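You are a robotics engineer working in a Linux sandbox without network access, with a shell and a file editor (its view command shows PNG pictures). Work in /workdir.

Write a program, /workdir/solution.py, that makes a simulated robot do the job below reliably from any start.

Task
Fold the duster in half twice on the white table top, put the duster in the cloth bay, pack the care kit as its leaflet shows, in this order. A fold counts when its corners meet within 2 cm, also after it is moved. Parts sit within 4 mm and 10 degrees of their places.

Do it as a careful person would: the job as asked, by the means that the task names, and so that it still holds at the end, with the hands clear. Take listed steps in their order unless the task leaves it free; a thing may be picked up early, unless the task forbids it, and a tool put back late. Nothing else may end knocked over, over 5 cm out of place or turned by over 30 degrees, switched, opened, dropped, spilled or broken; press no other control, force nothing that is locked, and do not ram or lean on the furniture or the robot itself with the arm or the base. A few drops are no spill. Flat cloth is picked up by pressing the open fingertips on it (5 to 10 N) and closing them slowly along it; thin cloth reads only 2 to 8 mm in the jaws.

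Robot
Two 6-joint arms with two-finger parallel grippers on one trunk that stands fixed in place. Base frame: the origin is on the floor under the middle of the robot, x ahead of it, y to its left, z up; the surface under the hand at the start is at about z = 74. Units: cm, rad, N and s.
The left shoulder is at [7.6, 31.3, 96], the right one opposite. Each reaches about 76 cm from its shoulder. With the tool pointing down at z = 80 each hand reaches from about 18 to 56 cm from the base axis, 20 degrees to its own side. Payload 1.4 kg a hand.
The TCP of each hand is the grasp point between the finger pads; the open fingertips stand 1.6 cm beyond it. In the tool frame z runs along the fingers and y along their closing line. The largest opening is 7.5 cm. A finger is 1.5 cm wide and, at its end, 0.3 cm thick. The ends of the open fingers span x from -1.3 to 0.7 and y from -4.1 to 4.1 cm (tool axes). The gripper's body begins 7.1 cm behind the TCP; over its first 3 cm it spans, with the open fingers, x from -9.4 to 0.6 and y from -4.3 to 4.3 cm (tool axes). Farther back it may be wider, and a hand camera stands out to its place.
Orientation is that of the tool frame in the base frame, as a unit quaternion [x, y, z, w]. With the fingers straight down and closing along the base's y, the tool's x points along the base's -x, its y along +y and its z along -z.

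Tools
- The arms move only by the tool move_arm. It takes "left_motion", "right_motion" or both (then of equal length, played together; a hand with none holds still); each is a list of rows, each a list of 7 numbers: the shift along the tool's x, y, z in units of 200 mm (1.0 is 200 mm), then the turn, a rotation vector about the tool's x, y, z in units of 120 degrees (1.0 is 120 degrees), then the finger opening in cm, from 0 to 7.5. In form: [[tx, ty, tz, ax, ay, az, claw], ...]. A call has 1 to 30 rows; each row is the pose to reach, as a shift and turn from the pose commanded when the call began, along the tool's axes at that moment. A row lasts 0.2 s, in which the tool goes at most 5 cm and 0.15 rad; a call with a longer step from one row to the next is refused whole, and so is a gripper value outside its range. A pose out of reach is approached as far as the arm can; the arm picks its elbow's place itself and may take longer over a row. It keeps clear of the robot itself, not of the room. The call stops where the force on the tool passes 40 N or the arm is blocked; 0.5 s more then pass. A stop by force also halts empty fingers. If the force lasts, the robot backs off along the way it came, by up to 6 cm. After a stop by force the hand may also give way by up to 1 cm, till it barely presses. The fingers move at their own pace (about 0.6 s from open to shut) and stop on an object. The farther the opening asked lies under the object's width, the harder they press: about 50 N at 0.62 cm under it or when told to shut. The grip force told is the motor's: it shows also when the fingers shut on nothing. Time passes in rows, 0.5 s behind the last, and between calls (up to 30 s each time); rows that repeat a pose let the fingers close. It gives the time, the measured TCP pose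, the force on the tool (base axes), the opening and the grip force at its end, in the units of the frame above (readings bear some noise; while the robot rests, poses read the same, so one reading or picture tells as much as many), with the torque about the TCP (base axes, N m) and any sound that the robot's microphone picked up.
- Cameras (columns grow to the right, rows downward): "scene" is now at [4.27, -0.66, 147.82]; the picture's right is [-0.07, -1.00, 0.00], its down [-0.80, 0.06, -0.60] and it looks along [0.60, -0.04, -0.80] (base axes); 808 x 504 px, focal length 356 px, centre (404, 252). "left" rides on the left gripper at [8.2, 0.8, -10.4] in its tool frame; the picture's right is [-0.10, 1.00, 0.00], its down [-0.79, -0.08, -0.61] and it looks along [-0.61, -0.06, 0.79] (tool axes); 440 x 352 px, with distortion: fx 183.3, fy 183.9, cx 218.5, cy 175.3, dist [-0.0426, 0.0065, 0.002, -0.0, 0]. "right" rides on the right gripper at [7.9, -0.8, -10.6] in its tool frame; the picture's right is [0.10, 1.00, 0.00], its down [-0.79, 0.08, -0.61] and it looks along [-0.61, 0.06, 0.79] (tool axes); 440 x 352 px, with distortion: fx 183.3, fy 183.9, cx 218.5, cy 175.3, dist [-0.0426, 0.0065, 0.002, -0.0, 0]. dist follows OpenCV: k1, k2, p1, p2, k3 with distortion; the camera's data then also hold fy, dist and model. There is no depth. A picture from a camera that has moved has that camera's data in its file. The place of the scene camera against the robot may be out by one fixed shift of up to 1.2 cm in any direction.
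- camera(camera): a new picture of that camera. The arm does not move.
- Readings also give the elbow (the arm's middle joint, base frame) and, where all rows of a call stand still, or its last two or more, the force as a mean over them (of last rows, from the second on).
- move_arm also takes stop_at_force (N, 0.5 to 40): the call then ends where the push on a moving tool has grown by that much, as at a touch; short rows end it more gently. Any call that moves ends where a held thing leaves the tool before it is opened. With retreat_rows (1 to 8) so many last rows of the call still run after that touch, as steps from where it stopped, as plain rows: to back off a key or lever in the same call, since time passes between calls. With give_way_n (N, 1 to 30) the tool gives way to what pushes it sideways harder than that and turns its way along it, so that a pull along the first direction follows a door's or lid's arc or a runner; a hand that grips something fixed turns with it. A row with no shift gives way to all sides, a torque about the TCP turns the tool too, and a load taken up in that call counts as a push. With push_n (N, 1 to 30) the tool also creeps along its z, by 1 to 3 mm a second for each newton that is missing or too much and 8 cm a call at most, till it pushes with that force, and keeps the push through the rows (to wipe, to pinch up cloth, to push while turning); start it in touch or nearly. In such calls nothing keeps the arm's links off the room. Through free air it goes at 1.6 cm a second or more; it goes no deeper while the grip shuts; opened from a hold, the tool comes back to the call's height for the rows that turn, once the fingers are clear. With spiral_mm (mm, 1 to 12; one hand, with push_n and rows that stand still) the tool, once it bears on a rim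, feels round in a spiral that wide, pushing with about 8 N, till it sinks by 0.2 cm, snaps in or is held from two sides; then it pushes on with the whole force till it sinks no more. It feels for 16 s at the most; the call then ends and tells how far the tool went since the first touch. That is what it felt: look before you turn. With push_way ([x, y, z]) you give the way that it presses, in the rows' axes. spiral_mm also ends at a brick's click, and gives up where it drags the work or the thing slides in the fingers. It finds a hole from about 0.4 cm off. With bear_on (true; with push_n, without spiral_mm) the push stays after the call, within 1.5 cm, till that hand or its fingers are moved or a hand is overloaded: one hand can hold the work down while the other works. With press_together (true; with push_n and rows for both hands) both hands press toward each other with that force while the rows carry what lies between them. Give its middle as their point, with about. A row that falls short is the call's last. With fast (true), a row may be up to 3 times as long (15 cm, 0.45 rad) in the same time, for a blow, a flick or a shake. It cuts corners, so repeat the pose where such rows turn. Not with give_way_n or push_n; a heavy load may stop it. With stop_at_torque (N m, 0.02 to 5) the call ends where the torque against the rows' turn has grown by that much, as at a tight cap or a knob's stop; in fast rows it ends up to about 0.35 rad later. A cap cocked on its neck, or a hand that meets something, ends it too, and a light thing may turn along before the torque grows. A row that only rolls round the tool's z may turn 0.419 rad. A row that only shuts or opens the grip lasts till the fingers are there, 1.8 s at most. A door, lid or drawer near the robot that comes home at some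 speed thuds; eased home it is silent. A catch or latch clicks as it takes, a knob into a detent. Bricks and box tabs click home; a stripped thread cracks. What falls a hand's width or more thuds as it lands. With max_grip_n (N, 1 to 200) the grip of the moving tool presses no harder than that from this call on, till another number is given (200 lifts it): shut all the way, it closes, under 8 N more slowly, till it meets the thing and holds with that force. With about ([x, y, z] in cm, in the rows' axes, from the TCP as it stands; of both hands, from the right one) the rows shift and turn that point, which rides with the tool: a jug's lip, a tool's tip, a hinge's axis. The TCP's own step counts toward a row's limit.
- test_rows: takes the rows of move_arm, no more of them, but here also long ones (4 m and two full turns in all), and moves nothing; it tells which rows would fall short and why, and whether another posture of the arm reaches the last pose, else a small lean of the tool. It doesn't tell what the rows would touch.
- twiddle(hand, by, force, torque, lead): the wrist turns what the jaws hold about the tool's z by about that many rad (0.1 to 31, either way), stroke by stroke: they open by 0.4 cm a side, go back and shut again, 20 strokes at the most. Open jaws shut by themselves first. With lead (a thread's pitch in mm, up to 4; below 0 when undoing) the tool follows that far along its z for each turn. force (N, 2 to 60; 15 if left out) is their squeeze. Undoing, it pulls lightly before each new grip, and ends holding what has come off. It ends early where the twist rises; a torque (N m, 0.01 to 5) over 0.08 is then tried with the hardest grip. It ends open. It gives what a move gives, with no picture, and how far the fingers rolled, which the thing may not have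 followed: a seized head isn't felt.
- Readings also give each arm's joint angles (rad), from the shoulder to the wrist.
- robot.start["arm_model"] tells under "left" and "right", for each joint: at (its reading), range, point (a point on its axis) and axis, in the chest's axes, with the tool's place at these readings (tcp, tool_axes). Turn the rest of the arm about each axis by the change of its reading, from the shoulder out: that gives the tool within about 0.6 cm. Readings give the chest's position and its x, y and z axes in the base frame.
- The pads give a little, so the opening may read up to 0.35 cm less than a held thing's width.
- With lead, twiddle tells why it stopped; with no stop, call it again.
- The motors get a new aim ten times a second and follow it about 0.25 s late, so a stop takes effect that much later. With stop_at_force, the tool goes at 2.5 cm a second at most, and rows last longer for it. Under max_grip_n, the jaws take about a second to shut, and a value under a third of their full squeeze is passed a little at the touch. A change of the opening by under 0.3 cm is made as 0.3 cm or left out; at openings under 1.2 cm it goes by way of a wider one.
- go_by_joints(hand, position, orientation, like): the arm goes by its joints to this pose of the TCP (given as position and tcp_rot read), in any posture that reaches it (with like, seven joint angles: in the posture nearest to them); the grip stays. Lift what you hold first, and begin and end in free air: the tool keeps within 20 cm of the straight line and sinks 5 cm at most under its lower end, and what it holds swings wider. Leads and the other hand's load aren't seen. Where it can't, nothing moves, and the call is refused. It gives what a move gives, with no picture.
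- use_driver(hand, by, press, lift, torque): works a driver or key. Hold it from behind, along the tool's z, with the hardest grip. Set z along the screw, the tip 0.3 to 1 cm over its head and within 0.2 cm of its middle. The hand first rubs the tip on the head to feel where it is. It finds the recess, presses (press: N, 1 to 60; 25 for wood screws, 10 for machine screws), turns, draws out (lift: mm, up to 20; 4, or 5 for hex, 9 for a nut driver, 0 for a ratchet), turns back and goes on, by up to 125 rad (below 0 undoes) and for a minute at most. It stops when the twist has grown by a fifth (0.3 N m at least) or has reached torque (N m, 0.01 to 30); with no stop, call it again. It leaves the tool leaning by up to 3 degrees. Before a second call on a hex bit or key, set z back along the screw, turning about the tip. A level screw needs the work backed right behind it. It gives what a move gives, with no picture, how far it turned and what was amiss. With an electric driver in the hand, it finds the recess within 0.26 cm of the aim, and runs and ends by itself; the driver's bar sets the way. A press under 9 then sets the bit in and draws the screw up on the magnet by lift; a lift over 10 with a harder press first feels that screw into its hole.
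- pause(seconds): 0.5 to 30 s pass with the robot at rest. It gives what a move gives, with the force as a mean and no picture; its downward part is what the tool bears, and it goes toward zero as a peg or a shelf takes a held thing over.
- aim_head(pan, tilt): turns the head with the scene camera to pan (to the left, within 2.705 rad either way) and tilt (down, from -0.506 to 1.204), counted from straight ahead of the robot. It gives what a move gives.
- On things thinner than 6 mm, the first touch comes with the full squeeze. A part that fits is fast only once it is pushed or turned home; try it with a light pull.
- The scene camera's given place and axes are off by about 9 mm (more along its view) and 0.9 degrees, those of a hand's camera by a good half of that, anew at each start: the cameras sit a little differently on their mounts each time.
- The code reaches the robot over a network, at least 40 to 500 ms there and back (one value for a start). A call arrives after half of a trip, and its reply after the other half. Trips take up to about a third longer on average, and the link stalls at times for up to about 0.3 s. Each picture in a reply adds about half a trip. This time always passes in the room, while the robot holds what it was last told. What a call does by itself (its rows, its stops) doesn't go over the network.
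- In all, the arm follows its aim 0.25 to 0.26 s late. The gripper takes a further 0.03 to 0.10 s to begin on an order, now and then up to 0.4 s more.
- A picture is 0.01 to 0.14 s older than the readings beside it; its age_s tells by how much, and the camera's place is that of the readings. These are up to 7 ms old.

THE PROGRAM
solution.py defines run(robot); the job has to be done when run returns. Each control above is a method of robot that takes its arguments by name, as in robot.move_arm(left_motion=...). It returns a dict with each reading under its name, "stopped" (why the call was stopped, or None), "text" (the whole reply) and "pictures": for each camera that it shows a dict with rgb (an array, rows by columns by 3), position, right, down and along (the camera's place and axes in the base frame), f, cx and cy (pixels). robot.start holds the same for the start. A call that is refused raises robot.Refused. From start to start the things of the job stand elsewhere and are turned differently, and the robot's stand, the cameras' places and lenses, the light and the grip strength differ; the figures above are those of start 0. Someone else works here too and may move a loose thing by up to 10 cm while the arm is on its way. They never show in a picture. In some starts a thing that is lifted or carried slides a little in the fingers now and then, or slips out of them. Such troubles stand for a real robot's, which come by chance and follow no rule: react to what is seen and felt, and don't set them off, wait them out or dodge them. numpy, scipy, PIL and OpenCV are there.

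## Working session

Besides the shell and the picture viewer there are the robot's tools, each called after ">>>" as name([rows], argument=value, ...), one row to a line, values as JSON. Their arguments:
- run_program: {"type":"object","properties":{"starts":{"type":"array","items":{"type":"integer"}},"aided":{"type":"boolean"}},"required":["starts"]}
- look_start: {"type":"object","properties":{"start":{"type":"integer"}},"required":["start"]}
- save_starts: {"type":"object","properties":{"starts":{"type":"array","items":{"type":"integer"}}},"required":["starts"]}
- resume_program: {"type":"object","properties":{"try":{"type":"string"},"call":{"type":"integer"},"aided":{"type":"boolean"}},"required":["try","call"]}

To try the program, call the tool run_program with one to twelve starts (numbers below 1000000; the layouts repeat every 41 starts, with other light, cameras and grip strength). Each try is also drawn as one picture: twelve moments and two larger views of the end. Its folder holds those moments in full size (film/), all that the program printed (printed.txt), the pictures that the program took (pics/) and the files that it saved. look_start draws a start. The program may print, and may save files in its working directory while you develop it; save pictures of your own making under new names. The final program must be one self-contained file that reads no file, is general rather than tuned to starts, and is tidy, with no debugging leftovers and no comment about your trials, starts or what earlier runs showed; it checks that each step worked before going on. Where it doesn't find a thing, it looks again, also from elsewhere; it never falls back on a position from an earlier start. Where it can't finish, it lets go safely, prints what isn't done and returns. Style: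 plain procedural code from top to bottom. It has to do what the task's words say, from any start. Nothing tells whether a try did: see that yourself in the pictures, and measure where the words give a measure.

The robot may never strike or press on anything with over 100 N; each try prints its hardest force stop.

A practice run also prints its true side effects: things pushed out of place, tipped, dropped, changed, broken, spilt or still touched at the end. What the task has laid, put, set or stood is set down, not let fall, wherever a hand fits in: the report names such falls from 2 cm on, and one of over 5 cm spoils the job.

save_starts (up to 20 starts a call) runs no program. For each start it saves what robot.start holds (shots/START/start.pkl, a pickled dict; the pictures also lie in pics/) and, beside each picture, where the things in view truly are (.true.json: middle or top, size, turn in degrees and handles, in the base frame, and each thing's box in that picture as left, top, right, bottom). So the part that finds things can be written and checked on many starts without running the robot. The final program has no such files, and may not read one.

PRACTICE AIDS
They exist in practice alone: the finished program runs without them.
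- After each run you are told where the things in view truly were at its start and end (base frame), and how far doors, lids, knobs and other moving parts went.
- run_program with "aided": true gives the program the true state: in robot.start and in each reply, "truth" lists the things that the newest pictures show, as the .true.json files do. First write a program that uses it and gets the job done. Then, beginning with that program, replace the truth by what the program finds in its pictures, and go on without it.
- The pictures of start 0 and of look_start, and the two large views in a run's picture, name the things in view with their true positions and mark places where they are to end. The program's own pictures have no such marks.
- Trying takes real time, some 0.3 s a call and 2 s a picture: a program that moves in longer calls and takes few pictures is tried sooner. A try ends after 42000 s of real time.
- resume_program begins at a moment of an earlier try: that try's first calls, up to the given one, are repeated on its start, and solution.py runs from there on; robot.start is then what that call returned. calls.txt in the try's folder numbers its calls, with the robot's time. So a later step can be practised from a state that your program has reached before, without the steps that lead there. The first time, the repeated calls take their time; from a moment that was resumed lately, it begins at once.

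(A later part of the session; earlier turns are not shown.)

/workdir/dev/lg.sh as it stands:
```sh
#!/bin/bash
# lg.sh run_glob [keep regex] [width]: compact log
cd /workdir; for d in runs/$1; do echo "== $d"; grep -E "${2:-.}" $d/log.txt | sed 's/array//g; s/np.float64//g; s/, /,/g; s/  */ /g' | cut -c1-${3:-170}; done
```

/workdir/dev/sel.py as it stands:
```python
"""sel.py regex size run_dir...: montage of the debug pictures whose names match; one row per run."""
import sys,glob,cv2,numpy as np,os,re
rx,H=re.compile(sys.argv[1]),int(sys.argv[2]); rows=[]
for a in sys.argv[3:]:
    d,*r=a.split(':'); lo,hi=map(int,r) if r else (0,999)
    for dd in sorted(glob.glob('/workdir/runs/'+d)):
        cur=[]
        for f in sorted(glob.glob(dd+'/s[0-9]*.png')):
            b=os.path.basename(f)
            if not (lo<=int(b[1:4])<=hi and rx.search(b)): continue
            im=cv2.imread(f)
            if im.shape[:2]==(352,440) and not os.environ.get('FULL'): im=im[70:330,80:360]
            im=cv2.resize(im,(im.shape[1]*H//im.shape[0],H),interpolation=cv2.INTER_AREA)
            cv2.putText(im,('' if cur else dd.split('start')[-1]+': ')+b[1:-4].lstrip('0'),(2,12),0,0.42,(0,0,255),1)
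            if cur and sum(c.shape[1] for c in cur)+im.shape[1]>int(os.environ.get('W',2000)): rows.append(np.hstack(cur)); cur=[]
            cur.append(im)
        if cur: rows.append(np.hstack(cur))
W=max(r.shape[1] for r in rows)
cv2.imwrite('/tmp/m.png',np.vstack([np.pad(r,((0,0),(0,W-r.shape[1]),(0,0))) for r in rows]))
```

```bash
cd /workdir; cat dev/c_see.py | sed -n 1,304p
```

```text
# ---------------------------------------------------------------- shapes

# Colours against the table's white: log red/green, log green/blue and log brightness, then their tolerances.
COLOURS = {"red": (0.95, 0.05, -0.9, 0.25, 0.12, 0.6), "green": (-0.52, 0.45, -0.9, 0.2, 0.18, 0.6),
           "amber": (0.46, 0.52, -1.0, 0.11, 0.14, 0.5), "cork": (0.245, 0.375, -0.45, 0.06, 0.08, 0.5),
           "brown": (0.29, 0.19, -1.15, 0.09, 0.08, 0.4), "black": (0.0, -0.03, -1.35, 0.07, 0.08, 0.35),
           "yellow": (0.19, 0.87, -0.5, 0.08, 0.2, 0.6), "cream": (0.07, 0.15, -0.5, 0.07, 0.09, 0.5),
           "white": (0.0, 0.025, -0.15, 0.06, 0.06, 0.55), "foam": (-0.15, 0.08, -1.2, 0.1, 0.1, 0.45),
           "card": (0.3, 0.35, -0.6, 0.1, 0.12, 0.6)}

# Along a finger: z, the x of its back and its thickness, in tool axes.
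FINGER = [(1.6, -0.9, 0.25), (0.0, -2.0, 0.45), (-1.0, -2.6, 0.65), (-2.0, -3.3, 1.1), (-3.0, -4.0, 1.55),
          (-4.0, -4.7, 1.95), (-5.0, -5.5, 2.3), (-6.0, -6.3, 2.7), (-7.0, -7.0, 3.0)]


def shape_of(size, is_round, edges, skin):
    """edges: (point, direction, normal, other normal, is a crease); skin: (point, normal, colour)."""
    return {"size": np.array(size), "round": is_round, "edges": [np.array(column) for column in zip(*edges)],
            "skin": [np.array(column) for column in zip(*skin)]}


def box_shape(size, colour):
    half, axes, edges, skin = np.array(size) / 2, np.eye(3), [], []
    for i, j, k in ((0, 1, 2), (1, 2, 0), (2, 0, 1)):
        count = max(3, round(size[i] * 1.2))
        for a in (1, -1):
            for b in (1, -1):
                edges += [(half * (a * axes[j] + b * axes[k] + t * axes[i]), axes[i], a * axes[j], b * axes[k], True)
                          for t in np.linspace(-1, 1, 2 * count + 1)[1::2] * 0.9]
                skin += [(half * (a * axes[i] + 0.45 * b * axes[j] + t * axes[k]), a * axes[i], colour)
                         for t in (-0.5, 0.5)]
    return shape_of(size, False, edges, skin)


def round_shape(sections):
    """A body of revolution from (lower z, its radius, upper z, its radius, colour), bottom first."""
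    height, width, edges, skin = sections[-1][2], 2 * max(section[1] for section in sections), [], []
    for n in range(24):
        out, before, after = (at(heading((n + d) * math.pi / 12), 0) for d in (0, -0.5, 0.5))
        for k, (z0, r0, z1, r1, colour) in enumerate(sections):
            low, high = out * r0 + UP * (z0 - height / 2), out * r1 + UP * (z1 - height / 2)
            slope = UP * (r0 - r1) / (z1 - z0)
            count = max(2, round((z1 - z0) * 1.2))
            edges += [(low + (high - low) * t, unit(high - low), before + slope, after + slope, False)
                      for t in np.linspace(0, 1, 2 * count + 1)[1::2]]
            if k == 0 or colour != sections[k - 1][4]:
                edges.append((low, np.cross(UP, out), out, -UP if k == 0 else out, True))
            if n % 3 == 0:
                skin.append(((low + high) / 2, unit(out + slope), colour))
        edges.append((high, np.cross(UP, out), out, UP, True))
        if n % 4 == 0:
            skin.append((high - out * r1 / 2, UP, colour))
    return shape_of((width, width, height), True, edges, skin)


# The kit's parts in the leaflet's order, with the frame at their middle and z along their upright axis.
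PARTS = {"pot": round_shape([(0, 1.6, 3.9, 1.6, "white"), (4.0, 1.47, 5.8, 1.47, "red")]),
         "tin": round_shape([(0, 2.87, 4.6, 2.9, "green")]),
         "bottle": round_shape([(0, 2.17, 2.0, 2.17, "amber"), (2.0, 2.18, 7.3, 2.18, "cream"),
                                (7.3, 2.25, 9.6, 1.05, "amber"), (9.65, 1.22, 11.2, 1.22, "black")]),
         "cork": box_shape((5.7, 2.7, 7.5), "cork"),
         **{colour: box_shape((1.9, 1.9, 6.0), colour) for colour in ("black", "brown", "yellow", "white")}}
STICKS = ("black", "brown", "yellow", "white")

# The caddy, with its frame on the table under its middle and x towards the cloth bay.
FOAM_Z, RIM_Z, FLOOR_Z = 3.05, 3.4, 0.4
CADDY_HALF, BAY_X, BAY_HALF = np.array([17.35, 11.0]), 6.35, 10.6
ROUND_POCKETS = {"bottle": (-8.7, 6.8, 2.3), "tin": (-8.7, 0.0, 3.0), "pot": (-8.7, -6.8, 1.7)}
FRONT_ROW_X, STICK_POCKETS_Y, LABEL_X = -14.93, (9.15, 5.45, -5.45, -9.15), -16.69


def level_edges(x, y, half_x, half_y, z, spacing, sides=(0, 1, 2, 3)):
    """Edge points round a level rectangle; its sides are counted from the far one to the left."""
    edges = []
    for side in sides:
        out = at(heading(side * math.pi / 2), 0)
        along = np.cross(UP, out)
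        count = max(2, round(2 * (half_x if side % 2 else half_y) / spacing))
        edges += [([x, y, z] + (out + t * along) * [half_x, half_y, 0], along, UP, UP, True)
                  for t in np.linspace(-1, 1, 2 * count + 1)[1::2] * 0.92]
    return edges


def caddy_shape():
    edges, skin = level_edges(FRONT_ROW_X, 0, 1.41, 2.96, FOAM_Z, 0.7), []
    for x, y, radius in ROUND_POCKETS.values():
        for out in (at(heading(n * math.pi / 12), 0) for n in range(24)):
            edges.append(([x, y, FOAM_Z] + out * radius, np.cross(UP, out), UP, UP, True))
    for y in STICK_POCKETS_Y:
        edges += level_edges(FRONT_ROW_X, y, 1.01, 1.01, FOAM_Z, 0.65)
        edges += level_edges(LABEL_X, y, 0.55, 1.33, FOAM_Z, 0.65, (0, 1, 3))
    edges += level_edges(BAY_X, 0, 11.0, 11.0, RIM_Z, 1.3, (0, 1, 3))
    edges += level_edges(BAY_X, 0, BAY_HALF, BAY_HALF, RIM_Z, 1.3)
    edges += level_edges(-11.0, 0, 6.35, 11.0, FOAM_Z, 1.1, (1, 2, 3))
    for y in np.linspace(-10, 10, 7):
        skin += [([x, y, FOAM_Z], UP, "foam") for x in (-5.2, -12.3, -13.2)]
        skin += [([x, y, RIM_Z], UP, "card") for x in (-3.5, 6.0, 16.0)]
    return shape_of((34.7, 22.0, RIM_Z), False, edges, skin)


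CADDY = caddy_shape()
TABLE_HALF = np.array([35.0, 60.2])
TABLE = shape_of((*2 * TABLE_HALF, 0), False, level_edges(0, 0, *TABLE_HALF, 0, 2.0, (0, 1, 3)),
                 [([x, y, 0], UP, "white") for x in (-15, 10, 31) for y in (-56, 25, 56)])


def finger_points(opening, side):
    return np.array([[x, side * (opening / 2 + y), z] for z, back, thick in FINGER
                     for x in np.linspace(0.7, back, 4) for y in (0, thick)])


# ---------------------------------------------------------------- seeing things

def studied(cam):
    """Adds to a picture what the searches need: what the robot itself hides, its colours and its edges."""
    rgb = cam["rgb"]
    pixels = np.dstack(np.meshgrid(np.arange(1.5, rgb.shape[1], 4), np.arange(1.5, rgb.shape[0], 4)))
    on_plate = np.zeros(pixels.shape[:2], bool)
    for level in PLATE[2] + np.array([0.2, -4.0, -8.0]):
        x, y, _ = np.moveaxis(on_plane(cam, pixels, level), -1, 0)
        on_plate |= (x < PLATE[0] + 1.2) & (np.abs(y) < PLATE[1]) & (cam["pose"][0][2] > level)
    hidden = cv2.resize(np.uint8(on_plate), rgb.shape[1::-1])
    if cam["name"] in SIDE:
        mounted = dict(cam, pose=S["fix"][cam["name"]]["mount"])
        below = int(project(mounted, [0.7, 0, -5.5])[1])
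        hidden[below:] |= S["own gripper"][cam["name"]][below:]
        for side in (1, -1):
            cv2.fillPoly(hidden, [cv2.convexHull(np.int32(project(mounted, finger_points(cam["gap"], side)) + 0.5))], 1)
        hidden = cv2.dilate(hidden, np.ones((7, 7), np.uint8))
    table = np.stack(np.meshgrid(np.arange(20.0, 75, 1.5), np.arange(-65.0, 45, 1.5), TABLE_Z), -1).reshape(-1, 3)
    seen = sample(rgb * (1 - hidden[..., None]), project(cam, table), 0).astype(float)
    seen = seen[(seen.min(1) > 0.68 * seen.max(1)) & (seen.min(1) > 0.6 * np.percentile(seen.min(1), 99))]
    logs = np.log((rgb + 6.0) / ((np.median(seen, 0) if len(seen) > 8 else np.full(3, 165.0)) + 6)).astype(np.float32)
    root = np.sqrt(rgb.astype(np.float32) + 4)
    soft = cv2.GaussianBlur(root, (0, 0), 0.9)
    across, down = cv2.Sobel(soft, -1, 1, 0, scale=1 / 8), cv2.Sobel(soft, -1, 0, 1, scale=1 / 8)
    return dict(cam, free=1 - hidden, root=root, likeness={},
                tones=np.dstack([logs[..., 0] - logs[..., 1], logs[..., 1] - logs[..., 2], logs.mean(2)]),
                slopes=np.dstack([(across ** 2).sum(2), (across * down).sum(2), (down ** 2).sum(2)]))


def look(name):
    return studied(picture(name))


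def likeness(view, colour):
    """For each pixel, from 0 to 1, how well it has this colour."""
    if colour not in view["likeness"]:
        centre, tolerance = np.float32(COLOURS[colour]).reshape(2, 3)
        view["likeness"][colour] = np.exp(-0.5 * (((view["tones"] - centre) / tolerance) ** 2).sum(2))
    return view["likeness"][colour]


def edges_seen(shape, view, places, R):
    """For the shape at each of the places: its edge points, their pixels and normals, and which of them show."""
    points, directions, normals, others, crease = shape["edges"]
    points = places[:, None] + points @ R.T
    to_camera = view["pose"][0] - points
    first, second = ((to_camera * (n @ R.T)).sum(-1) > 0 for n in (normals, others))
    pixels = project(view, points)
    along = unit(project(view, points + 0.05 * directions @ R.T) - pixels)
    shows = ((first != second) | (first & crease)) & (sample(view["free"], pixels, 0) > 0)
    return points, pixels, along[..., ::-1] * [-1, 1], shows


def support(shape, views, places, R, shaded=False):
    """For each of the places, from 0 to 1, how well the pictures show the shape's edges and colours there.
    In the shade of a hand, colours count for little."""
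    sums = np.zeros((4, len(places)))
    for view in views:
        _, pixels, normals, shows = edges_seen(shape, view, places, R)
        slopes, nx, ny = sample(view["slopes"], pixels), normals[..., 0], normals[..., 1]
        square = slopes[..., 0] * nx * nx + 2 * slopes[..., 1] * nx * ny + slopes[..., 2] * ny * ny
        total = slopes[..., 0] + slopes[..., 2]
        sums[:2] += [(shows * (square / (total + 0.015)) ** 3).sum(1), shows.sum(1)]
        points, normals, colours = shape["skin"]
        points = places[:, None] + points @ R.T
        pixels = project(view, points)
        shows = ((unit(view["pose"][0] - points) * (normals @ R.T)).sum(-1) > 0.2) & (sample(view["free"], pixels, 0) > 0)
        for colour in set(colours):
            some = colours == colour
            sums[2] += (sample(likeness(view, colour), pixels[:, some]) * shows[:, some]).sum(1)
        sums[3] += shows.sum(1)
    return sums[0] / (sums[1] + 5) * np.minimum(1, 0.75 * shaded + sums[2] / (sums[3] + 1) / 0.5)


def nearest_edges(view, pixels, normals, reach):
    """Looks along each normal for the picture's edge; gives its pixel and whether there is one."""
    steps = np.arange(-reach - 1, reach + 1.01, 0.5)
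    lines = pixels[:, None] + steps[:, None] * normals[:, None]
    profile = sum(sample(view["root"], lines + k * normals[:, None, ::-1] * [1, -1]) for k in (-1, 0, 1)) / 3
    slope, steps = np.linalg.norm(profile[:, 2:] - profile[:, :-2], axis=2), steps[1:-1]
    peaks = (slope[:, 1:-1] >= slope[:, 2:]) & (slope[:, 1:-1] >= slope[:, :-2])
    best = np.argmax(peaks * np.sqrt(slope[:, 1:-1]) * np.exp(-0.5 * (steps[1:-1] / reach) ** 2), 1) + 1
    before, top, after = (slope[np.arange(len(best)), best + k] for k in (-1, 0, 1))
    offset = steps[best] + 0.25 * np.clip((before - after) / np.minimum(before - 2 * top + after, -1e-6), -1, 1)
    return pixels + offset[:, None] * normals, (top > 0.15) & peaks.any(1)


def fit_pose(shape, views, pose, spread, reaches=(5, 3, 2, 1.5)):
    """Shifts and turns the pose, by about spread (x, y, z and three turns), till the shape's edges fit."""
    change = np.zeros(6)
    for reach in reaches:
        p, R = nudged(pose, change)
        targets = []
        for view in views:
            _, pixels, normals, shows = (a[0] for a in edges_seen(shape, view, p[None], R))
            if shows.sum() > 5:
                found, good = nearest_edges(view, pixels[shows], normals[shows], reach)
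                targets.append((view, shape["edges"][0][shows][good], found[good], normals[shows][good]))

        def errors(x):
            place, axes = nudged(pose, x)
            return np.concatenate([((project(view, place + points @ axes.T) - found) * normals).sum(1)
                                   for view, points, found, normals in targets])

        if targets:
            change = robust_fit(errors, change, np.maximum(spread, 1e-5), (reach / 3,))
    return nudged(pose, change)


def grid(low, high, step):
    return np.stack(np.meshgrid(*(np.arange(a, b + 1e-6, step) for a, b in zip(low, high))), -1).reshape(-1, 2)


def best_pose(shape, views, spots, z, turns, shaded=False):
    """Tries the shape at these spots in each of the turns and polishes the best. Gives its support and pose."""
    places = np.column_stack([spots, np.full(len(spots), z)])
    scores = np.array([support(shape, views, places, R, shaded) for R in turns])
    best = (0.0, None)
    for index in np.argsort(-scores, axis=None)[:4]:
        turn, place = divmod(index, len(spots))
        upright = shape["round"] and turns[turn][2, 2] > 0.5
        p, R = fit_pose(shape, views, (places[place], turns[turn]), [1, 1, 0, 0, 0, 0 if upright else 0.3], (3, 2, 1.5))
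        best = max(best, (float(support(shape, views, p[None], R, shaded)[0]), (p, R)), key=lambda pair: pair[0])
    return best


def upper_part(shape, low):
    """The shape without what lies below low in its own frame."""
    return dict(shape, **{key: [column[shape[key][0][:, 2] > low] for column in shape[key]] for key in ("edges", "skin")})


def stances(name, fallen):
    """The ways in which a part can rest on the table: the height of its middle, and its axes at all headings."""
    shape = PARTS[name]
    if not fallen:
        period = math.pi if name == "cork" else math.pi / 2
        yaws = [0.0] if shape["round"] else np.arange(0, period, math.pi / 10)
        return [(shape["size"][2] / 2, [rot([0, 0, yaw]) for yaw in yaws])]
    yaws = np.arange(0, 2 * math.pi if shape["round"] else math.pi, math.pi / 12)
    return [(shape["size"][down] / 2, [rot([0, 0, yaw]) @ rot(math.pi / 2 * np.eye(3)[1 - down]) for yaw in yaws])
            for down in ((0, 1) if name == "cork" else (0,))]


def colour_votes(colour, views, spots, heights):
    """How much the pictures show this colour, and not a wide patch of it, at these levels over each spot."""
    votes, seen = np.zeros(len(spots)), np.ones(len(spots))
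    for view in views:
        like = likeness(view, colour)
        if colour == "white":
            light = view["tones"][..., 2]
            around = cv2.medianBlur(np.uint8(np.clip(128 + 100 * light, 0, 255)), 31) / np.float32(100) - 1.28
            like = like * cv2.GaussianBlur(np.minimum(np.abs(light - around), 0.15), (0, 0), 2)
        like = like - 0.8 * cv2.blur(like, (41, 41))
        for height in heights:
            pixels = project(view, np.column_stack([spots, np.full(len(spots), height)]))
            free = sample(view["free"], pixels, 0)
            votes += free * sample(like, pixels)
            seen += free
    return votes / seen


def find_part(name, views, spots, level, fallen):
    """The best pose of the part resting on this level at one of the spots, with its support."""
    best, colour = (0.0, None), {"pot": "red", "tin": "green", "bottle": "amber"}.get(name, name)
    for half, turns in stances(name, fallen):
        heights = {"pot": [4.6, 5.6], "bottle": [6.3, 7.3]}.get(name, [0.4 * half, half, 1.9 * half])
        votes = colour_votes(colour, views, spots, level + np.array([half] if fallen else heights))
        if fallen and name in ("pot", "bottle"):
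            votes = np.max([colour_votes(colour, views, spots + (2.0 if name == "pot" else 2.8) * heading(angle),
                                         [level + half]) for angle in np.arange(8) * math.pi / 4], 0)
        elif name == "bottle":
            votes = np.minimum(votes, colour_votes("black", views, spots, [level + 10.2, level + 11.2])) + 0.1 * votes
        tried = spots[np.argsort(-votes)[:(400 if name in ("white", "bottle") else 120) * (3 if fallen else 1)]]
        best = max(best, best_pose(PARTS[name], views, tried, level + half, turns), key=lambda pair: pair[0])
    return best


def find_caddy(views):
    """The caddy's pose and its support; its dark foam and its card bay tell where to try it."""
    spots = grid((18, -75), (80, 20), 1.5)
    points, _, colours = CADDY["skin"]
    best = (-1.0, None, None)
    for yaw in np.arange(-0.6, 0.61, 0.1):
        places = np.column_stack([spots, np.full(len(spots), TABLE_Z)])[:, None] + points @ rot([0, 0, yaw]).T
        votes = sum(sample(likeness(view, colour), project(view, places[:, colours == colour]), 0).sum(1)
                    for view in views for colour in set(colours))
        best = max(best, (votes.max(), spots[votes.argmax()], yaw), key=lambda entry: entry[0])
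    _, spot, yaw = best
    return best_pose(CADDY, views, grid(spot - 2.4, spot + 2.4, 0.4), TABLE_Z,
                     [rot([0, 0, yaw + turn]) for turn in np.arange(-0.12, 0.121, 0.03)])
```

```bash
cd /workdir; W=1900 python3 dev/sel.py 'Thold|Ttrail' 190 073_start4 073_start9 073_start12 073_start6 073_start7; cat dev/p8.py
```

```text
import os; os.chdir('/workdir/dev')
for f in('a_core','b_cal','c_see','d_parts'): exec(open(f+'.py').read())
import pickle,glob,json,sys
np.set_printoptions(suppress=True,precision=2,linewidth=200)
TN={'pot':'touch up pot','tin':'green beeswax tin','bottle':'worktop oil bottle','cork':'cork block',**{c:c+' filler stick' for c in ("black", "brown", "yellow", "white")}}
accepted=lambda *a:True
def load(run,tag='survey'):
    S.update(pickle.load(open(f'/workdir/runs/{run}/state_{tag}.pkl','rb')))
def pic(run,n,g=7.5):
    f=glob.glob(f'/workdir/runs/{run}/pics/{n:03d}_*.png')[0]; name=f[:-4].split('_')[-1]
    j=json.load(open(f[:-3]+'json')); j['rgb']=cv2.imread(f)[:,:,::-1].copy()
    return studied(calibrated(dict(camera_of(j),name=name,gap=g)))
```

View /tmp/m.png

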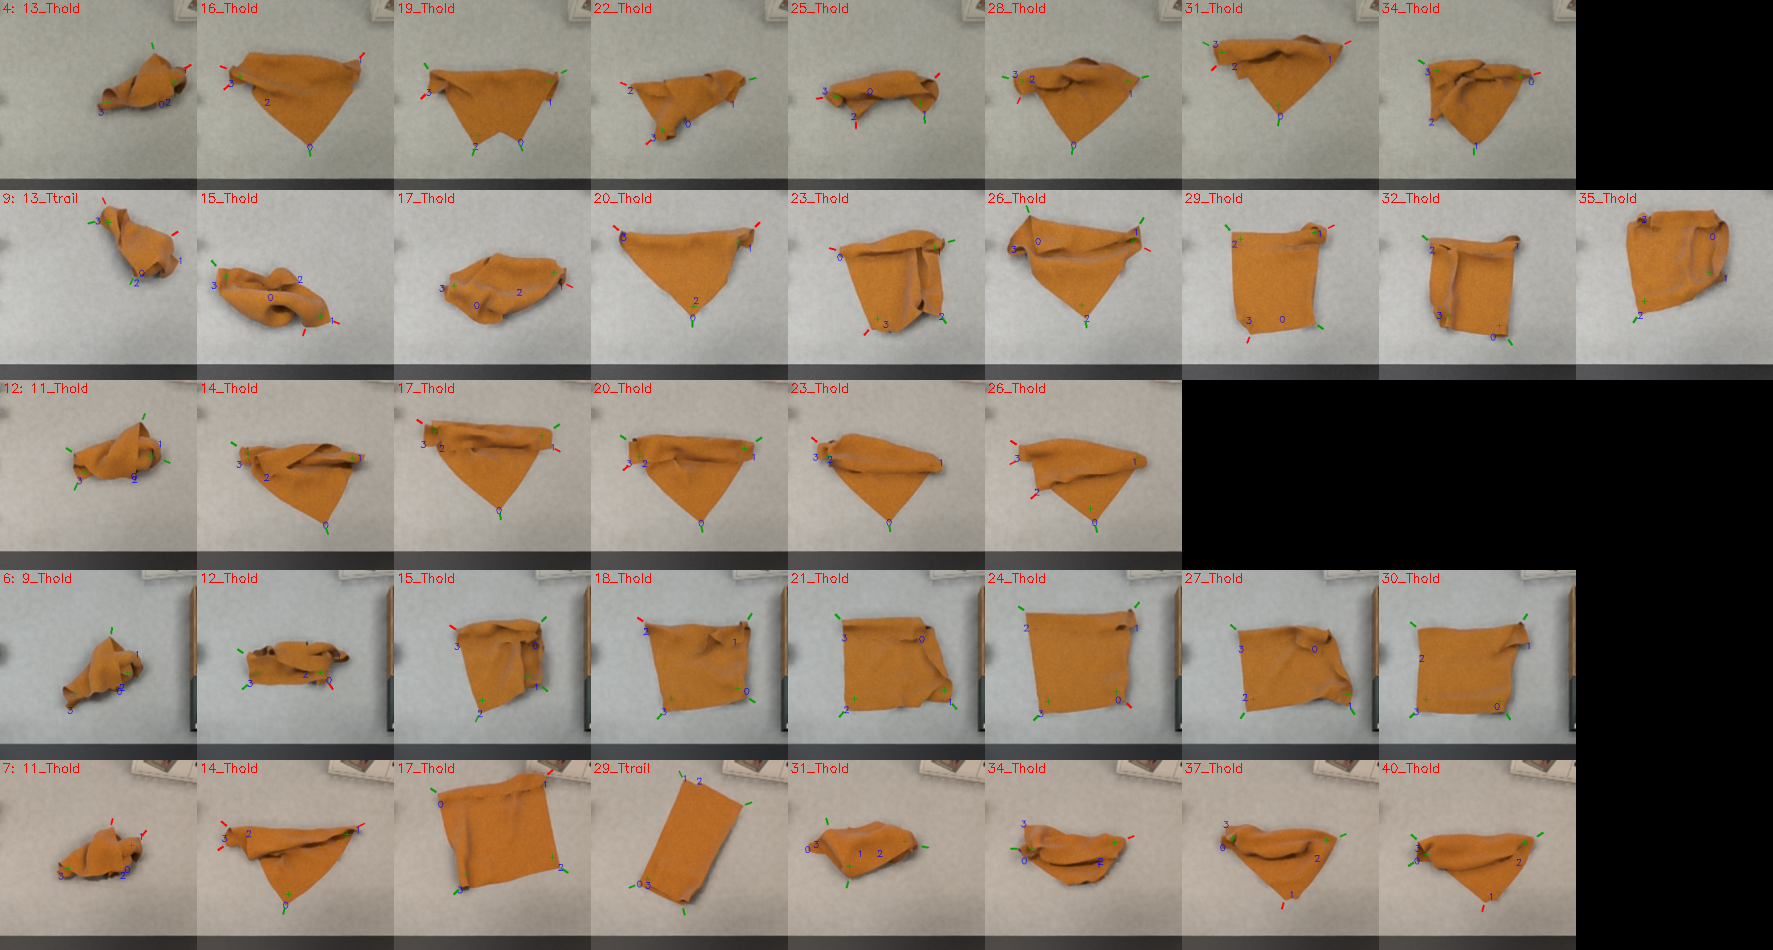

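```bash
cd /workdir; sed -n 1,400p runs/073_start12/calls.txt | awk 'NR>150 && NR<235' | cut -c1-110; sed -n 1,140p dev/d_parts.py
```

```text
151 193.6 s camera
152 196.7 s move_arm
153 197.2 s camera
154 204.2 s move_arm
155 204.7 s camera
156 206.8 s move_arm
157 208.6 s move_arm
158 210.0 s move_arm
159 213.6 s move_arm
160 214.2 s camera
161 215.8 s move_arm
162 216.3 s camera
163 217.1 s test_rows
164 217.6 s camera
165 218.4 s test_rows
166 218.8 s test_rows
167 219.4 s test_rows
168 219.9 s test_rows
169 220.4 s test_rows
170 226.8 s move_arm
171 227.3 s camera
172 229.2 s move_arm
173 230.7 s move_arm
174 233.1 s move_arm
175 234.7 s move_arm
176 239.7 s move_arm
177 241.3 s move_arm
178 241.8 s test_rows
179 242.3 s test_rows
180 242.8 s test_rows
181 243.3 s test_rows
182 250.3 s move_arm
183 251.7 s move_arm
184 252.2 s camera
185 254.1 s move_arm
186 255.5 s move_arm
187 257.9 s move_arm
188 259.5 s move_arm
189 266.1 s move_arm
190 267.7 s move_arm
191 271.7 s move_arm
192 273.1 s move_arm
193 274.2 s move_arm
194 275.5 s move_arm
195 276.7 s move_arm
196 281.3 s move_arm
197 281.8 s camera
198 286.2 s move_arm
199 289.6 s move_arm
200 292.1 s move_arm
201 293.6 s move_arm
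202 295.3 s move_arm
203 301.9 s move_arm
204 302.4 s camera
205 303.2 s test_rows
206 303.7 s test_rows
207 304.2 s test_rows
208 304.8 s test_rows
209 305.2 s test_rows
210 305.7 s test_rows
211 306.2 s test_rows
212 306.7 s camera
213 307.5 s test_rows
214 307.9 s test_rows
215 308.4 s test_rows
216 308.9 s test_rows
217 309.4 s test_rows
218 316.4 s move_arm
219 318.2 s move_arm
220 318.7 s camera
221 320.6 s move_arm
222 322.0 s move_arm
223 324.5 s move_arm
224 326.1 s move_arm
225 327.7 s move_arm
226 329.2 s move_arm
227 340.8 s move_arm
228 342.3 s move_arm
229 342.8 s test_rows
230 343.4 s test_rows
231 343.9 s test_rows
232 344.4 s test_rows
233 345.0 s test_rows
234 352.1 s move_arm


# ---------------------------------------------------------------- what stands where

SEEN = 0.3


def find_table(view):
    """The middle of the table top: its outline is tried round about the caddy and the duster."""
    spots = grid(S["caddy"][0][:2] + [0, 18], S["caddy"][0][:2] + [26, 46], 0.5)
    return best_pose(TABLE, [view], spots, TABLE_Z, [np.eye(3)])[1][0][:2]


def block(low, high):
    """An obstacle (pose, half sizes, is round) that is square to the base frame."""
    low, high = np.array(low, float), np.array(high, float)
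    return ((low + high) / 2, np.eye(3)), (high - low) / 2, False


def obstacles(without=()):
    """Everything that a hand has to keep off, by name."""
    x, y = S["table"]
    things = {name: (pose, PARTS[name]["size"] / 2, PARTS[name]["round"]) for name, pose in S["parts"].items()}
    things["caddy"] = (raised(S["caddy"], 1.55), np.append(CADDY_HALF, 1.55), False)
    things["bay"] = (chain(S["caddy"], (np.array([BAY_X, 0, 2.0]), np.eye(3))), np.array([11.0, 11.0, 2.0]), False)
    things["plate"] = block((-20, -PLATE[1], 78), PLATE - [0.5, 0, 0.5])
    things["leaflet"] = block((x + 8, y - 54, 70), (x + 34, y + 1, 101))
    things["next table"] = block((0, y + 61, 70), (x + 40, y + 120, 78))
    if S["duster"] is not None:
        things["duster"] = S["duster"]
    return {name: thing for name, thing in things.items() if name not in without}


def distances(points, thing):
    (p, R), half, is_round = thing
    q = (points - p) @ R
    over = np.abs(q) - half
    if is_round:
        over = np.stack([np.hypot(q[..., 0], q[..., 1]) - half[0], over[..., 2]], -1)
    return np.linalg.norm(np.maximum(over, 0), axis=-1) + np.minimum(over.max(-1), 0)


def clearance(points, things):
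    return min(float(distances(points, thing).min()) for thing in things.values())


def hand_points(opening):
    """Points on the fingers, the gripper's body and its camera, in tool axes."""
    body = [[-4.4 + 5 * math.cos(a), 5 * math.sin(a), z] for a in np.arange(10) * math.pi / 5
            for z in (-7.1, -10.0, -14.0, -18.0)]
    rail = [[x, y, -7.1] for x in (0.6, -2.0, -4.5, -7.0) for y in np.linspace(-7, 7, 7)]
    camera = [[8.6 + x, y, -11.4 + z] for x in (-1.7, 1.7) for y in (-2.2, 0, 2.2) for z in (-1.7, 1.7)]
    return np.vstack([finger_points(opening, 1), finger_points(opening, -1), body, rail, camera, [[4.0, 0, -11.0]]])


def placed(points, pose):
    return pose[0] + points @ pose[1].T


def table_spots(step, border):
    x, y = S["table"]
    return grid((max(x - 34 + border, 17), y - 59 + border), (x + 34 - border, y + 59 - border), step)


def is_upright(pose):
    return pose[1][2, 2] > 0.95


def search_part(name, views, near=None, stands=False):
    """Looks for the part in these pictures wherever nothing else is known to be. Gives its support and pose."""
    spots = table_spots(0.5, 1.5)
    if near is not None:
        spots = spots[np.linalg.norm(spots - near[:2], axis=1) < 6]
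    places = np.column_stack([spots, np.full(len(spots), TABLE_Z + 1)])
    things = obstacles((name, "duster", "plate", "caddy", "bay"))
    free = np.min([distances(places, thing) - 2 * (key == "leaflet") for key, thing in things.items()], 0) > 0.3
    x, y, _ = ((places - S["caddy"][0]) @ S["caddy"][1]).T
    on_caddy = (np.abs(x) < CADDY_HALF[0]) & (np.abs(y) < CADDY_HALF[1])
    levels = [(TABLE_Z, ~on_caddy)]
    if not stands:
        levels += [(TABLE_Z + FOAM_Z, on_caddy & (x < BAY_X - BAY_HALF)), (TABLE_Z + 0.9, on_caddy & (x > BAY_X - BAY_HALF))]
    found = [(0.0, None)]
    for level, there in levels:
        for fallen in (False,) if stands else (False, True):
            if (free & there).any():
                score, pose = find_part(name, views, spots[free & there], level, fallen)
                found.append((score - 0.04 * fallen - 0.1 * (level > TABLE_Z), pose))
    print("search", name, len(views), *["%.2f %s" % (a, b[0].round(1)) for a, b in found if b and a > 0.2], S["truth"].get(TN[name], {}).get("centre"))  # DEV
    return max(found, key=lambda pair: pair[0])


def overviews(spot, hand=None):
    """Two pictures of the spot by a hand's camera, from well above everything and from either side."""
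    hand, views = hand or ("left" if spot[1] > -5 else "right"), []
    park("left" if hand == "right" else "right")
    for side in (-0.4, 0.4):
        reach = np.clip(norm(spot[:2] - BASE[hand][:2]) - 4, 24, 42)
        p = at(BASE[hand][:2] + reach * heading(bearing(hand, spot) - side / 2), 93.0)
        p[0] = max(p[0], 27.0)
        here = S["aim"][hand]
        travel({hand: [with_room(hand, raised(here, max(0.0, 93 - here[0][2]))),
                       (p, tool(bearing(hand, spot) + side, 0.1 if reach > 30 else -0.1))]})
        views.append(look(hand))
    return views


def locate(name):
    """Finds a part that is not where it was thought to be: from the head, then from close by with a hand's camera."""
    last = S["parts"].pop(name, None)
    park("left", "right")
    views = [look("scene")]
    middle = at(S["table"] + [-10, 25], TABLE_Z)
    spots = [None, S.pop("lost at", middle if last is None else last[0]), middle, middle - [0, 35, 0],
             middle + [-14, 12, 0], S["caddy"][0], middle + [22, 10, 0]]
    for spot in spots:
        if spot is not None:
            views += overviews(spot)
        score, pose = search_part(name, views)
        if score > 0.25:
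            close = overviews(pose[0])
            score, pose = search_part(name, views[:1] + close, pose[0])
            if score > 0.42:
                S["parts"][name] = pose
                return
            views += close
    raise Failed(f"the part '{name}' is not to be found")


def check_parts():
    """Looks whether the loose parts still stand where they were, and finds those again that have been moved."""
    view = look("scene")
    for name, (p, R) in list(S["parts"].items()):
        places = np.column_stack([grid(p[:2] - 1.2, p[:2] + 1.2, 0.3), np.full(81, p[2])])
        score = float(support(PARTS[name], [view], places, R).max())
        before, at_the_time = S["shown"].get(name, (0.0, p))
        S["shown"][name] = (score, p)
        if name not in S["packed"] and score < 0.4 * before and norm(p - at_the_time) < 0.5:
            print("moved?", name, score, before)  # DEV
            del S["shown"][name]
            locate(name)
```

```bash
cd /workdir; sed -n 140,300p dev/d_parts.py; dev/lg.sh 073_start12 'zone|HOLD|pinch|taut|edge|LOST' 200 | head -40
```

```text
            locate(name)


# ---------------------------------------------------------------- planning a part's move

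GRIP_HEIGHT = {"pot": 5.2, "tin": 4.65, "bottle": 6.2, "cork": 6.0, **{stick: 5.7 for stick in STICKS}}


def grasp_of(name, pitch, crosswise):
    """The tool's pose in the part's frame, and how wide the part is between the fingers.
    At full stretch only the fingertips take it."""
    size, R = PARTS[name]["size"], tool(math.pi / 2 * crosswise, pitch)
    short = 0.22 * size[crosswise] * (pitch > 1.0)
    pad = at(-short * heading(math.pi / 2 * crosswise), GRIP_HEIGHT[name] - 1.0 - size[2] / 2)
    return (pad - R @ [-0.3, 0, 1.0], R), size[1 - crosswise]


def variants(name, pose):
    """The poses in which the part looks the same."""
    count = 24 if PARTS[name]["round"] else 2 if name == "cork" else 4
    ends = [pose] if PARTS[name]["round"] or is_upright(pose) else [pose, (pose[0], pose[1] @ rot([math.pi, 0, 0]))]
    return [turned(end, 2 * math.pi * k / count) for end in ends for k in range(count)]


def tool_on(pose, grasp):
    """The tool's pose for this grasp of a part at pose, with the fingertips kept off the table."""
    held_at = chain(pose, grasp)
    return raised(held_at, max(0.0, TABLE_Z + 0.35 - placed(finger_points(2, 1), held_at)[:, 2].min()))


def behind_plate(held_at, point):
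    """Whether the robot's plate hides the point from the camera of a hand at this pose."""
    eye = placed(np.array([8.0, 0, -10.5]), held_at)
    x, y, _ = eye + (point - eye) * (eye[2] - PLATE[2]) / (eye[2] - point[2])
    return eye[2] > PLATE[2] and x < PLATE[0] + 1.2 and abs(y) < PLATE[1]


def easiest(hand, options, grasp, opening, things, limit=math.inf):
    """Of (cost, part's pose) options the cheapest at which the hand can hold the part, clear of everything."""
    ranked = []
    for cost, pose in options:
        held_at = tool_on(pose, grasp)
        q = motor_joints(hand, *held_at)
        spare = min((q - LOW).min(), (HIGH - q).min())
        if spare > 0.04 and abs(held_at[1][2, 1]) < 0.15:
            ranked.append((cost + 0.25 * abs(q[5]) + 0.3 * abs(q[4]) + 2 * max(0.0, 0.3 - spare), pose, held_at))
    best, points = None, hand_points(opening)
    for cost, pose, held_at in sorted(ranked, key=lambda entry: entry[0]):
        if cost >= limit:
            break
        cloud = placed(points, held_at)
        room = min(clearance(cloud, things), cloud[:, 2].min() - TABLE_Z + 0.5)
        cost += 0.8 * max(0.0, 1.5 - room)
        cost += 0.4 * behind_plate(held_at, pose[0] - 2 * UP)
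        if room > 0.3 and cost < limit and has_room(hand, held_at):
            best, limit = (cost, pose), cost
    return best


def plan_move(hand, name, goals, pitches, without=()):
    """The best way for a hand to take the part and set it at one of the (cost, pose) goals, or None."""
    things, best = obstacles((name, "duster", *without)), None
    starts = [(0.0, pose) for pose in variants(name, S["parts"][name])]
    if PARTS[name]["round"] and is_upright(starts[0][1]):
        starts.append((0.0, (starts[0][1][0], rot([0, 0, bearing(hand, starts[0][1][0])]))))
    for pitch in sorted(np.radians(pitches), key=abs):
        for crosswise in (0, 1) if name == "cork" else (0,):
            grasp, width = grasp_of(name, pitch, crosswise)
            limit = (best["cost"] if best else math.inf) - abs(pitch)
            start = easiest(hand, starts, grasp, min(width + 2.0, OPEN), things, limit)
            goal = start and easiest(hand, goals, grasp, width + 0.8, things, limit - start[0])
            if goal:
                best = {"hand": hand, "name": name, "cost": abs(pitch) + start[0] + goal[0], "grasp": grasp,
                        "width": width, "start": start[1], "goal": goal[1], "pitch": pitch}
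    return best


def standing_places(name, hand, wanted, allowed):
    """(cost, pose) for standing the part on free table at one of the allowed spots, cheaper near wanted."""
    spots = table_spots(2.0, 5.5)
    spots = spots[allowed(spots) & (spots[:, 0] > 27) & (np.linalg.norm(spots - BASE[hand][:2], axis=1) < 56)]
    places = np.column_stack([spots, np.full(len(spots), TABLE_Z + 2)])
    room = np.min([distances(places, thing) for thing in obstacles((name,)).values()], 0) - PARTS[name]["size"][0] / 2
    costs = np.where(room > 2.5, 0.06 * np.linalg.norm(spots - wanted, axis=1) + 0.3 * np.maximum(0, 6 - room), np.inf)
    order = [i for i in np.argsort(costs) if np.isfinite(costs[i])]
    z = TABLE_Z + PARTS[name]["size"][2] / 2
    return [(costs[i], (at(spots[i], z), rot([0, 0, bearing(hand, spots[i]) + turn])))
            for i in order[:10] + order[10::12] for turn in (0, 0.75, -0.75, math.pi / 2, -math.pi / 2)]


# ---------------------------------------------------------------- moving a part

def go_over(hand, goal, load=None):
    """Takes the hand to goal: empty over the top of everything, with a load (its points) as low as is safe."""
    points, things = hand_points(S["grip"][hand]), obstacles()
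    points = points if load is None else np.vstack([points, load])
    ends = (S["aim"][hand], goal)
    for level in np.arange(TABLE_Z + (13 if load is None else 2.5), TABLE_Z + 15, 1.5):
        way = [raised(pose, max(0.0, level - placed(points, pose)[:, 2].min())) for pose in ends]
        way[1:1] = [(at([30, pose[0][1]], pose[0][2]), pose[1]) for pose in way
                    if pose[0][0] < 29 and abs(pose[0][1]) < 48 and norm(goal[0][:2] - ends[0][0][:2]) > 6]
        frames = frames_along({hand: way}, 2.0)[len(frames_along({hand: way[:1]}, 2.0)):]
        if all(clearance(placed(points, frame[hand][:2]), things) > 1.4 for frame in frames):
            break
    way = [with_room(hand, way[0]), *way[1:-1], with_room(hand, way[-1])]
    return travel({hand: [raised(ends[0], 1.0), *way, goal]})


def settle(hand, goal, step=2.0):
    """Moves to goal and takes up once what the soft joints leave between the command and the pose."""
    whole = straight(hand, *goal, step=step)
    behind = goal[0] - S["pose"][hand][0]
    if whole and 0.12 < norm(behind) < 1.0:
        whole = straight(hand, goal[0] + behind, goal[1])
    return whole


def closer_look(name, view, pose, radius):
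    """The part's pose in a hand's picture if it still rests the same way near pose, or is hidden there; else None."""
    shape = PARTS[name]
    if behind_plate(view["tool"], pose[0]):
        return pose
    turns = [0.0] if shape["round"] and is_upright(pose) else np.arange(-0.3, 0.31, 0.15)
    score, found = best_pose(shape, [view], grid(pose[0][:2] - radius, pose[0][:2] + radius, 0.2), pose[0][2],
                             [rot([0, 0, turn]) @ pose[1] for turn in turns], shaded=True)
    keep(view, name + "_look", shapes=[(shape, found)] if found else [])  # DEV
    print("look", name, "%.2f" % score, found and found[0] - pose[0], S["truth"].get(TN[name], {}).get("centre"))  # DEV
    return found if score > SEEN else None


def take(plan):
    """Grips the part as planned. Gives its pose in the tool's frame, or None if it was not there or not gripped."""
    hand, name, grasp, pose = plan["hand"], plan["name"], plan["grasp"], plan["start"]
    S["grip"][hand] = min(plan["width"] + 2.0, OPEN)
    top = placed(PARTS[name]["edges"][0], pose)[:, 2].max()
    above = top + 1.0 - placed(finger_points(2, 1), tool_on(pose, grasp))[:, 2].min()
    if not go_over(hand, raised(tool_on(pose, grasp), above)):
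        return None
    for radius, height in ((1.6, above), (0.6, 0.0)):
        seen = closer_look(name, look(hand), pose, radius)
        if seen is None:
            straight(hand, *raised(S["aim"][hand], above - height))
            return None
        pose = S["parts"][name] = seen
        goal = tool_on(pose, grasp)
        if height and norm(goal[0][:2] - S["pose"][hand][0][:2]) > 0.3:
            straight(hand, *raised(goal, height))
        if (height or norm(goal[0] - S["pose"][hand][0]) > 0.15) and not settle(hand, goal):
            straight(hand, *raised(S["aim"][hand], above))
            return None
    set_grip([hand], [plan["width"] + 0.8, plan["width"] + 0.3, 0.0, 0.0])
    st(hand, "gripped")  # DEV
    if not holds(plan):
        let_go_of(plan)
        return None
    view = look(hand)
    return in_hand(plan, view, centred(name, chain(inverse(view["tool"]), pose)))


def centred(name, held):
    """The part's pose in the tool's frame once the pads have centred and squared it."""
== runs/073_start12
 57.0 zone [25. -7.] [ 51.81 -16.49]
 213.6 zone left with []
 215.8 no edge 0 False
 215.8 HOLD 17.8 3
 241.3 pinch left [39.78 -3.54] down [ 0.04 -0.09 0.37] got [0.86 0.16 0.38] gap 0.31 (3,([-1.5,-0. ]))
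 267.7 pinch right [ 43.64 -20.15] down [-0.2 -0.21 -0.3 ] got [ 0.86 -0.12 -0.26] gap 0.25 (1,([ 3.9,-2. ]))
 276.7 taut at 26.5 0.29 0.25 [(3,([14.9,-6.8])),(2,([12.4, 7.9]))] ([[37.6,-16.1,74.1],[45.8,-22.9,74.1],[34.6,-12.6,74.1],[37.0,-0.8,74.1]],0.22,79.4)
 301.9 no edge 1 False
 301.9 HOLD 17.2 3
 342.3 pinch left [44.39 4.94] down [-0.18 0.02 0.29] got [-0.36 0.25 0.29] gap 0.29 (3,([-1.9, 1.7]))
 374.3 pinch right [ 43.28 -21.57] down [-0.26 -0.11 -0.27] got [-0.29 -0.18 -0.23] gap 0.05 (1,([-0.8,-1. ]))
 401.0 pinch right [ 43.28 -21.57] down [-0.21 -0.09 -0.28] got [-0.73 -0.23 -0.26] gap 0.16 (1,([ 0.5,-2.5]))
 408.2 taut at 32.2 0.29 0.16 [(2,([17.,-7.])),(0,([2.9,9.3]))] ([[25.3,-14.2,74.1],[42.3,-24.5,74.1],[39.4,1.7,75.2],[42.7,6.9,74.2]],0.41,79.4)
 426.1 no edge 2 False
 426.1 HOLD 21.6 3
 466.6 pinch left [50.08 7.77] down [-0.18 0.18 0.28] got [0.04 0.11 0.27] gap 0.29 (3,([-2.7, 2.3]))
 511.3 pinch right [ 48.88 -19.61] down [-0.2 -0.16 -0.29] got [ 0.53 -0.05 -0.23] gap 0.22 (1,([-2.3,-1.7]))
 517.7 taut at 30.0 0.27 0.22 [(0,([ 7.2,-16.1])),(0,([ 6.9,13.9]))] ([[29.3,-8.4,74.1],[45.1,-21.9,74.1],[46.1,5.2,74.3],[48.0,9.9,74.1]],0.46,79.5)
 543.6 no edge 3 False
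 543.6 HOLD 22.7 3
 584.9 pinch left [43.59 5.77] down [-0.03 0.11 0.36] got [ 0.55 -0.11 0.43] gap 0.29 (2,([-2. ,-1.4]))
 617.4 pinch right [ 45.75 -20.88] down [-0.19 -0.1 -0.32] got [-0.04 -0.04 -0.35] gap 0.18 (1,([-1.9,-0.6]))
 623.7 taut at 28.9 0.29 0.18 [(0,([ 4.1,-15.8])),(0,([ 4.1,13.1]))] ([[26.2,-8.8,74.1],[42.7,-21.8,74.1],[41.8,4.8,75.8],[39.6,8.1,76.1]],0.44,80.3)
 650.0 no edge 4 False
 650.0 HOLD 19.6 3
 683.4 pinch left [43.83 7.51] down [ 0.11 -0.02 0.24] got [-0.27 -0.23 0.19] gap 1.06 (2,([ 0.4,-0.5]))
 714.5 pinch right [ 41.44 -18.48] down [-0.32 -0.23 -0.35] got [-0.23 -0.05 -0.37] gap 0.27 (1,([ 0.6,-1.8]))
 720.6 taut at 29.3 1.06 0.27 [(0,([ 3.9,-14.5])),(0,([ 3.7,14.7]))] ([[25.9,-7.4,74.1],[40.9,-20.6,74.4],[41.6,7.5,75.5],[41.4,10.8,77.0]],0.39,79.5)
 751.7 no edge 5 False
 751.7 HOLD 34.0 5
 778.4 pinch left [30.38 -8.81] down [0.02 0.11 0.41] got [ 0.3 -0.13 0.4 ] gap 0.2 (0,([-2.7,-2.4]))
 807.7 pinch right [ 43.45 -20.54] down [-0.13 -0.07 -0.33] got [ 0.01 -0.12 -0.33] gap 0.0 (1,([-2.6, 1.1]))
 829.4 pinch right [ 43.45 -20.54] down [-0.26 -0.17 -0.35] got [-0.21 -0.23 -0.35] gap 0.0 (1,([-3.3, 1. ]))
 852.3 pinch right [ 43.45 -20.54] down [-0.13 -0.08 -0.35] got [ 0.1 -0.06 -0.36] gap 0.0 (1,([-3.1, 1. ]))
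 852.3 LOST 0.2 0.0 ['spread_more','take_at']
```

```bash
cd /workdir; ls runs/073_start*/*.pkl | head -50; ls sim; sed -n 1,80p sim/cl.py
```

```text
runs/073_start0/state_strip44.pkl
runs/073_start1/state_packet40.pkl
runs/073_start1/state_strip26.pkl
runs/073_start1/v041_packet.pkl
runs/073_start1/v047_bay.pkl
runs/073_start5/state_strip24.pkl
MUJOCO_LOG.TXT
back.py
cl.py
f2s.py
heaps.pkl
pol.py
pol2.py
speed.py
x1.py
x2.py
x3.py
x4.py
"""Own small cloth model (pinned vertices instead of fingers), cm outside."""
import mujoco, numpy as np, cv2, math, time
from scipy.spatial.transform import Rotation as Ro
mujoco.set_mju_user_warning(lambda s: None)
N=17; L=28.5; H=L/(N-1)
IJ=np.array([(i,j) for i in range(N) for j in range(N)]); MAT=IJ*H-L/2
def tris(i0=0,i1=N-1,j0=0,j1=N-1):
    T=[]
    for i in range(i0,i1):
        for j in range(j0,j1):
            a,b,c,e=i*N+j,(i+1)*N+j,(i+1)*N+j+1,i*N+j+1
            T+=[(a,b,c),(a,c,e)] if not ALT or (i+j)%2==0 else [(a,b,e),(b,c,e)]
    return np.array(T)
ALT=False
CORN=[0,(N-1)*N,N*N-1,N-1]
def build(young=3e4,dt=0.004,mu=0.6,mut=0.4,damp=1.5,imp=0.95,r=0.001):
    m0=0.02/N/N
    bodies=''.join(f'<body name="v{k}" pos="{x/100} {y/100} 0"><joint type="slide" axis="1 0 0"/><joint type="slide" axis="0 1 0"/><joint type="slide" axis="0 0 1"/><inertial pos="0 0 0" mass="{m0}" diaginertia="1e-9 1e-9 1e-9"/></body>' for k,(x,y) in enumerate(MAT))
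    def flex(name,T,inner):
        ids,loc=np.unique(T,return_inverse=True)
        return f'<flex name="{name}" dim="2" radius="{r}" body="{" ".join("v%d"%i for i in ids)}" vertex="{"0 0 0 "*len(ids)}" element="{" ".join(map(str,loc.ravel()))}">{inner}</flex>'
    fl=flex('c',tris(),f'<contact contype="0" conaffinity="0" selfcollide="none" internal="false"/><elasticity young="{young}" poisson="0" thickness="0.001" elastic2d="bend"/>')
    for k,(a,b) in enumerate([(0,0),(0,8),(8,0),(8,8)]):
        fl+=flex(f'p{k}',tris(a,a+8,b,b+8),f'<contact selfcollide="auto" internal="false" condim="3" friction="{mu}" solref="0.01 1" solimp="0.9 0.95 0.001"/>')
    eq=''.join(f'<connect body1="v{k}" anchor="0 0 0" active="false" solref="0.008 1" solimp="0.99 0.99 0.001"/>' for k in range(N*N))
    x=f'''<mujoco><option timestep="{dt}" integrator="Euler" solver="CG" iterations="30" tolerance="1e-7" jacobian="sparse"/><size memory="300M"/>
<worldbody><geom type="plane" size="2 2 .1" friction="{mut}" priority="1" solref="0.01 1"/>{bodies}</worldbody><deformable>{fl}</deformable>
<equality>{eq}<flex flex="c" solref="{2*dt} 1" solimp="{imp} {imp} 0.001"/></equality></mujoco>'''
    m=mujoco.MjModel.from_xml_string(x); m.dof_damping[:]=damp*m0
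    return m
def tool(yaw=0,pitch=0,roll=0): return Ro.from_euler('ZYX',[yaw,-pitch,roll]).as_matrix()   # x heading, y closing, z up
class Sim:
    def __init__(s,**kw): s.m=build(**kw); s.d=mujoco.MjData(s.m); s.h={}; s.set(np.c_[MAT,np.full(N*N,.1)])
    def set(s,X):
        mujoco.mj_resetData(s.m,s.d); s.d.qpos[:]=((X-np.c_[MAT,np.zeros(N*N)])/100).ravel(); s.h={}
    @property
    def X(s): return s.d.qpos.reshape(-1,3)*100+np.c_[MAT,np.zeros(N*N)]
    def apply(s):
        s.d.eq_active[:N*N]=0
        for g in s.h.values():
            s.d.eq_active[g['ids']]=1; s.m.eq_data[g['ids'],3:6]=(g['p']+g['loc']@tool(*g['a']).T)/100
    def wait(s,t):
        s.apply(); mujoco.mj_step(s.m,s.d,max(1,int(round(t/s.m.opt.timestep))))
        if not np.abs(s.d.qvel).max()<30: raise RuntimeError('blown')
    def grip(s,hand,spot,yaw,w=5.4,all_layers=False):
        X=s.X; p=np.array([*spot,0.]); Q=(X-p)@tool(yaw)
        near=(np.abs(Q[:,0])<1.05)&(np.abs(Q[:,1])<w/2+.5)
        if not near.any(): return False
        if not all_layers:
            k=np.nonzero(near)[0]; seed=k[np.argmax(Q[k,2]-0.25*np.abs(Q[k,1]))]
            near&=np.linalg.norm(MAT-MAT[seed],axis=1)<w/2+1.6
        ids=np.nonzero(near)[0]; q=Q[ids]; mid=(q[:,1].max()+q[:,1].min())/2; mid=q[np.argmin(np.abs(q[:,1]-mid)),1]
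        u=q[:,1]-mid; half=np.abs(u).max()
        g=s.h[hand]=dict(ids=ids,p=p,a=np.array([yaw,0.,0.]),loc=q)
        for th in np.linspace(0,1.45,40):
            f=th/1.45; g['loc']=np.c_[q[:,0],mid*(1-f)+u*np.cos(th),q[:,2]*(1-f)+.15*f+(half-np.abs(u))*np.sin(th)]; s.wait(.016)
        return True
    def move(s,ways,v=15.,hook=None):
        """ways: hand -> list of (x,y,z,yaw[,pitch[,roll]])"""
        for goals in zip(*ways.values()):
            G={h:np.r_[g,np.zeros(6-len(g))] for h,g in zip(ways,goals)}; A={h:np.r_[s.h[h]['p'],s.h[h]['a']] for h in ways}
            T=max(max(np.linalg.norm((G[h]-A[h])[:3])/v,np.abs(G[h]-A[h])[3:].max()/(v/12)) for h in ways); n=max(1,int(T/.008))
            for k in range(1,n+1):
                for h in ways: c=A[h]+(G[h]-A[h])*k/n; s.h[h]['p'],s.h[h]['a']=c[:3],c[3:]
                s.wait(.008)
            if hook: hook()
    def drop(s,*hands):
        for h in hands or list(s.h): s.h.pop(h)
        s.wait(.6)
T=tris()
def mask(X,k=4):
    lo=X[:,:2].min(0)-2; P=((X[:,:2]-lo)*k*16).astype(np.int32); im=np.zeros((int(np.ptp(X[:,1])*k)+4*k,int(np.ptp(X[:,0])*k)+4*k),np.uint8)
    for t in P[T]: cv2.fillConvexPoly(im,t,1,8,4)
    return im,lo
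def opened(X): return mask(X)[0].sum()/16/(L+.25)**2
def draw(X,view='top',k=3.5,size=170,tag='',marks=()):
    A={'top':[[0,-1,0],[-1,0,0],[0,0,1]],'front':[[0,-1,0],[0,0,-1],[-1,0,0]],'side':[[1,0,0],[0,0,-1],[0,-1,0]]}[view]
    Q=X@np.array(A,float).T; c=(Q.max(0)+Q.min(0))/2; Q=Q-c; im=np.full((size,size,3),225,np.uint8); P=Q[:,:2]*k+size/2
    n=np.cross(Q[T[:,1]]-Q[T[:,0]],Q[T[:,2]]-Q[T[:,0]]); n/=np.linalg.norm(n,axis=1,keepdims=True)
    for t in np.argsort(Q[T][:,:,2].mean(1)):
```

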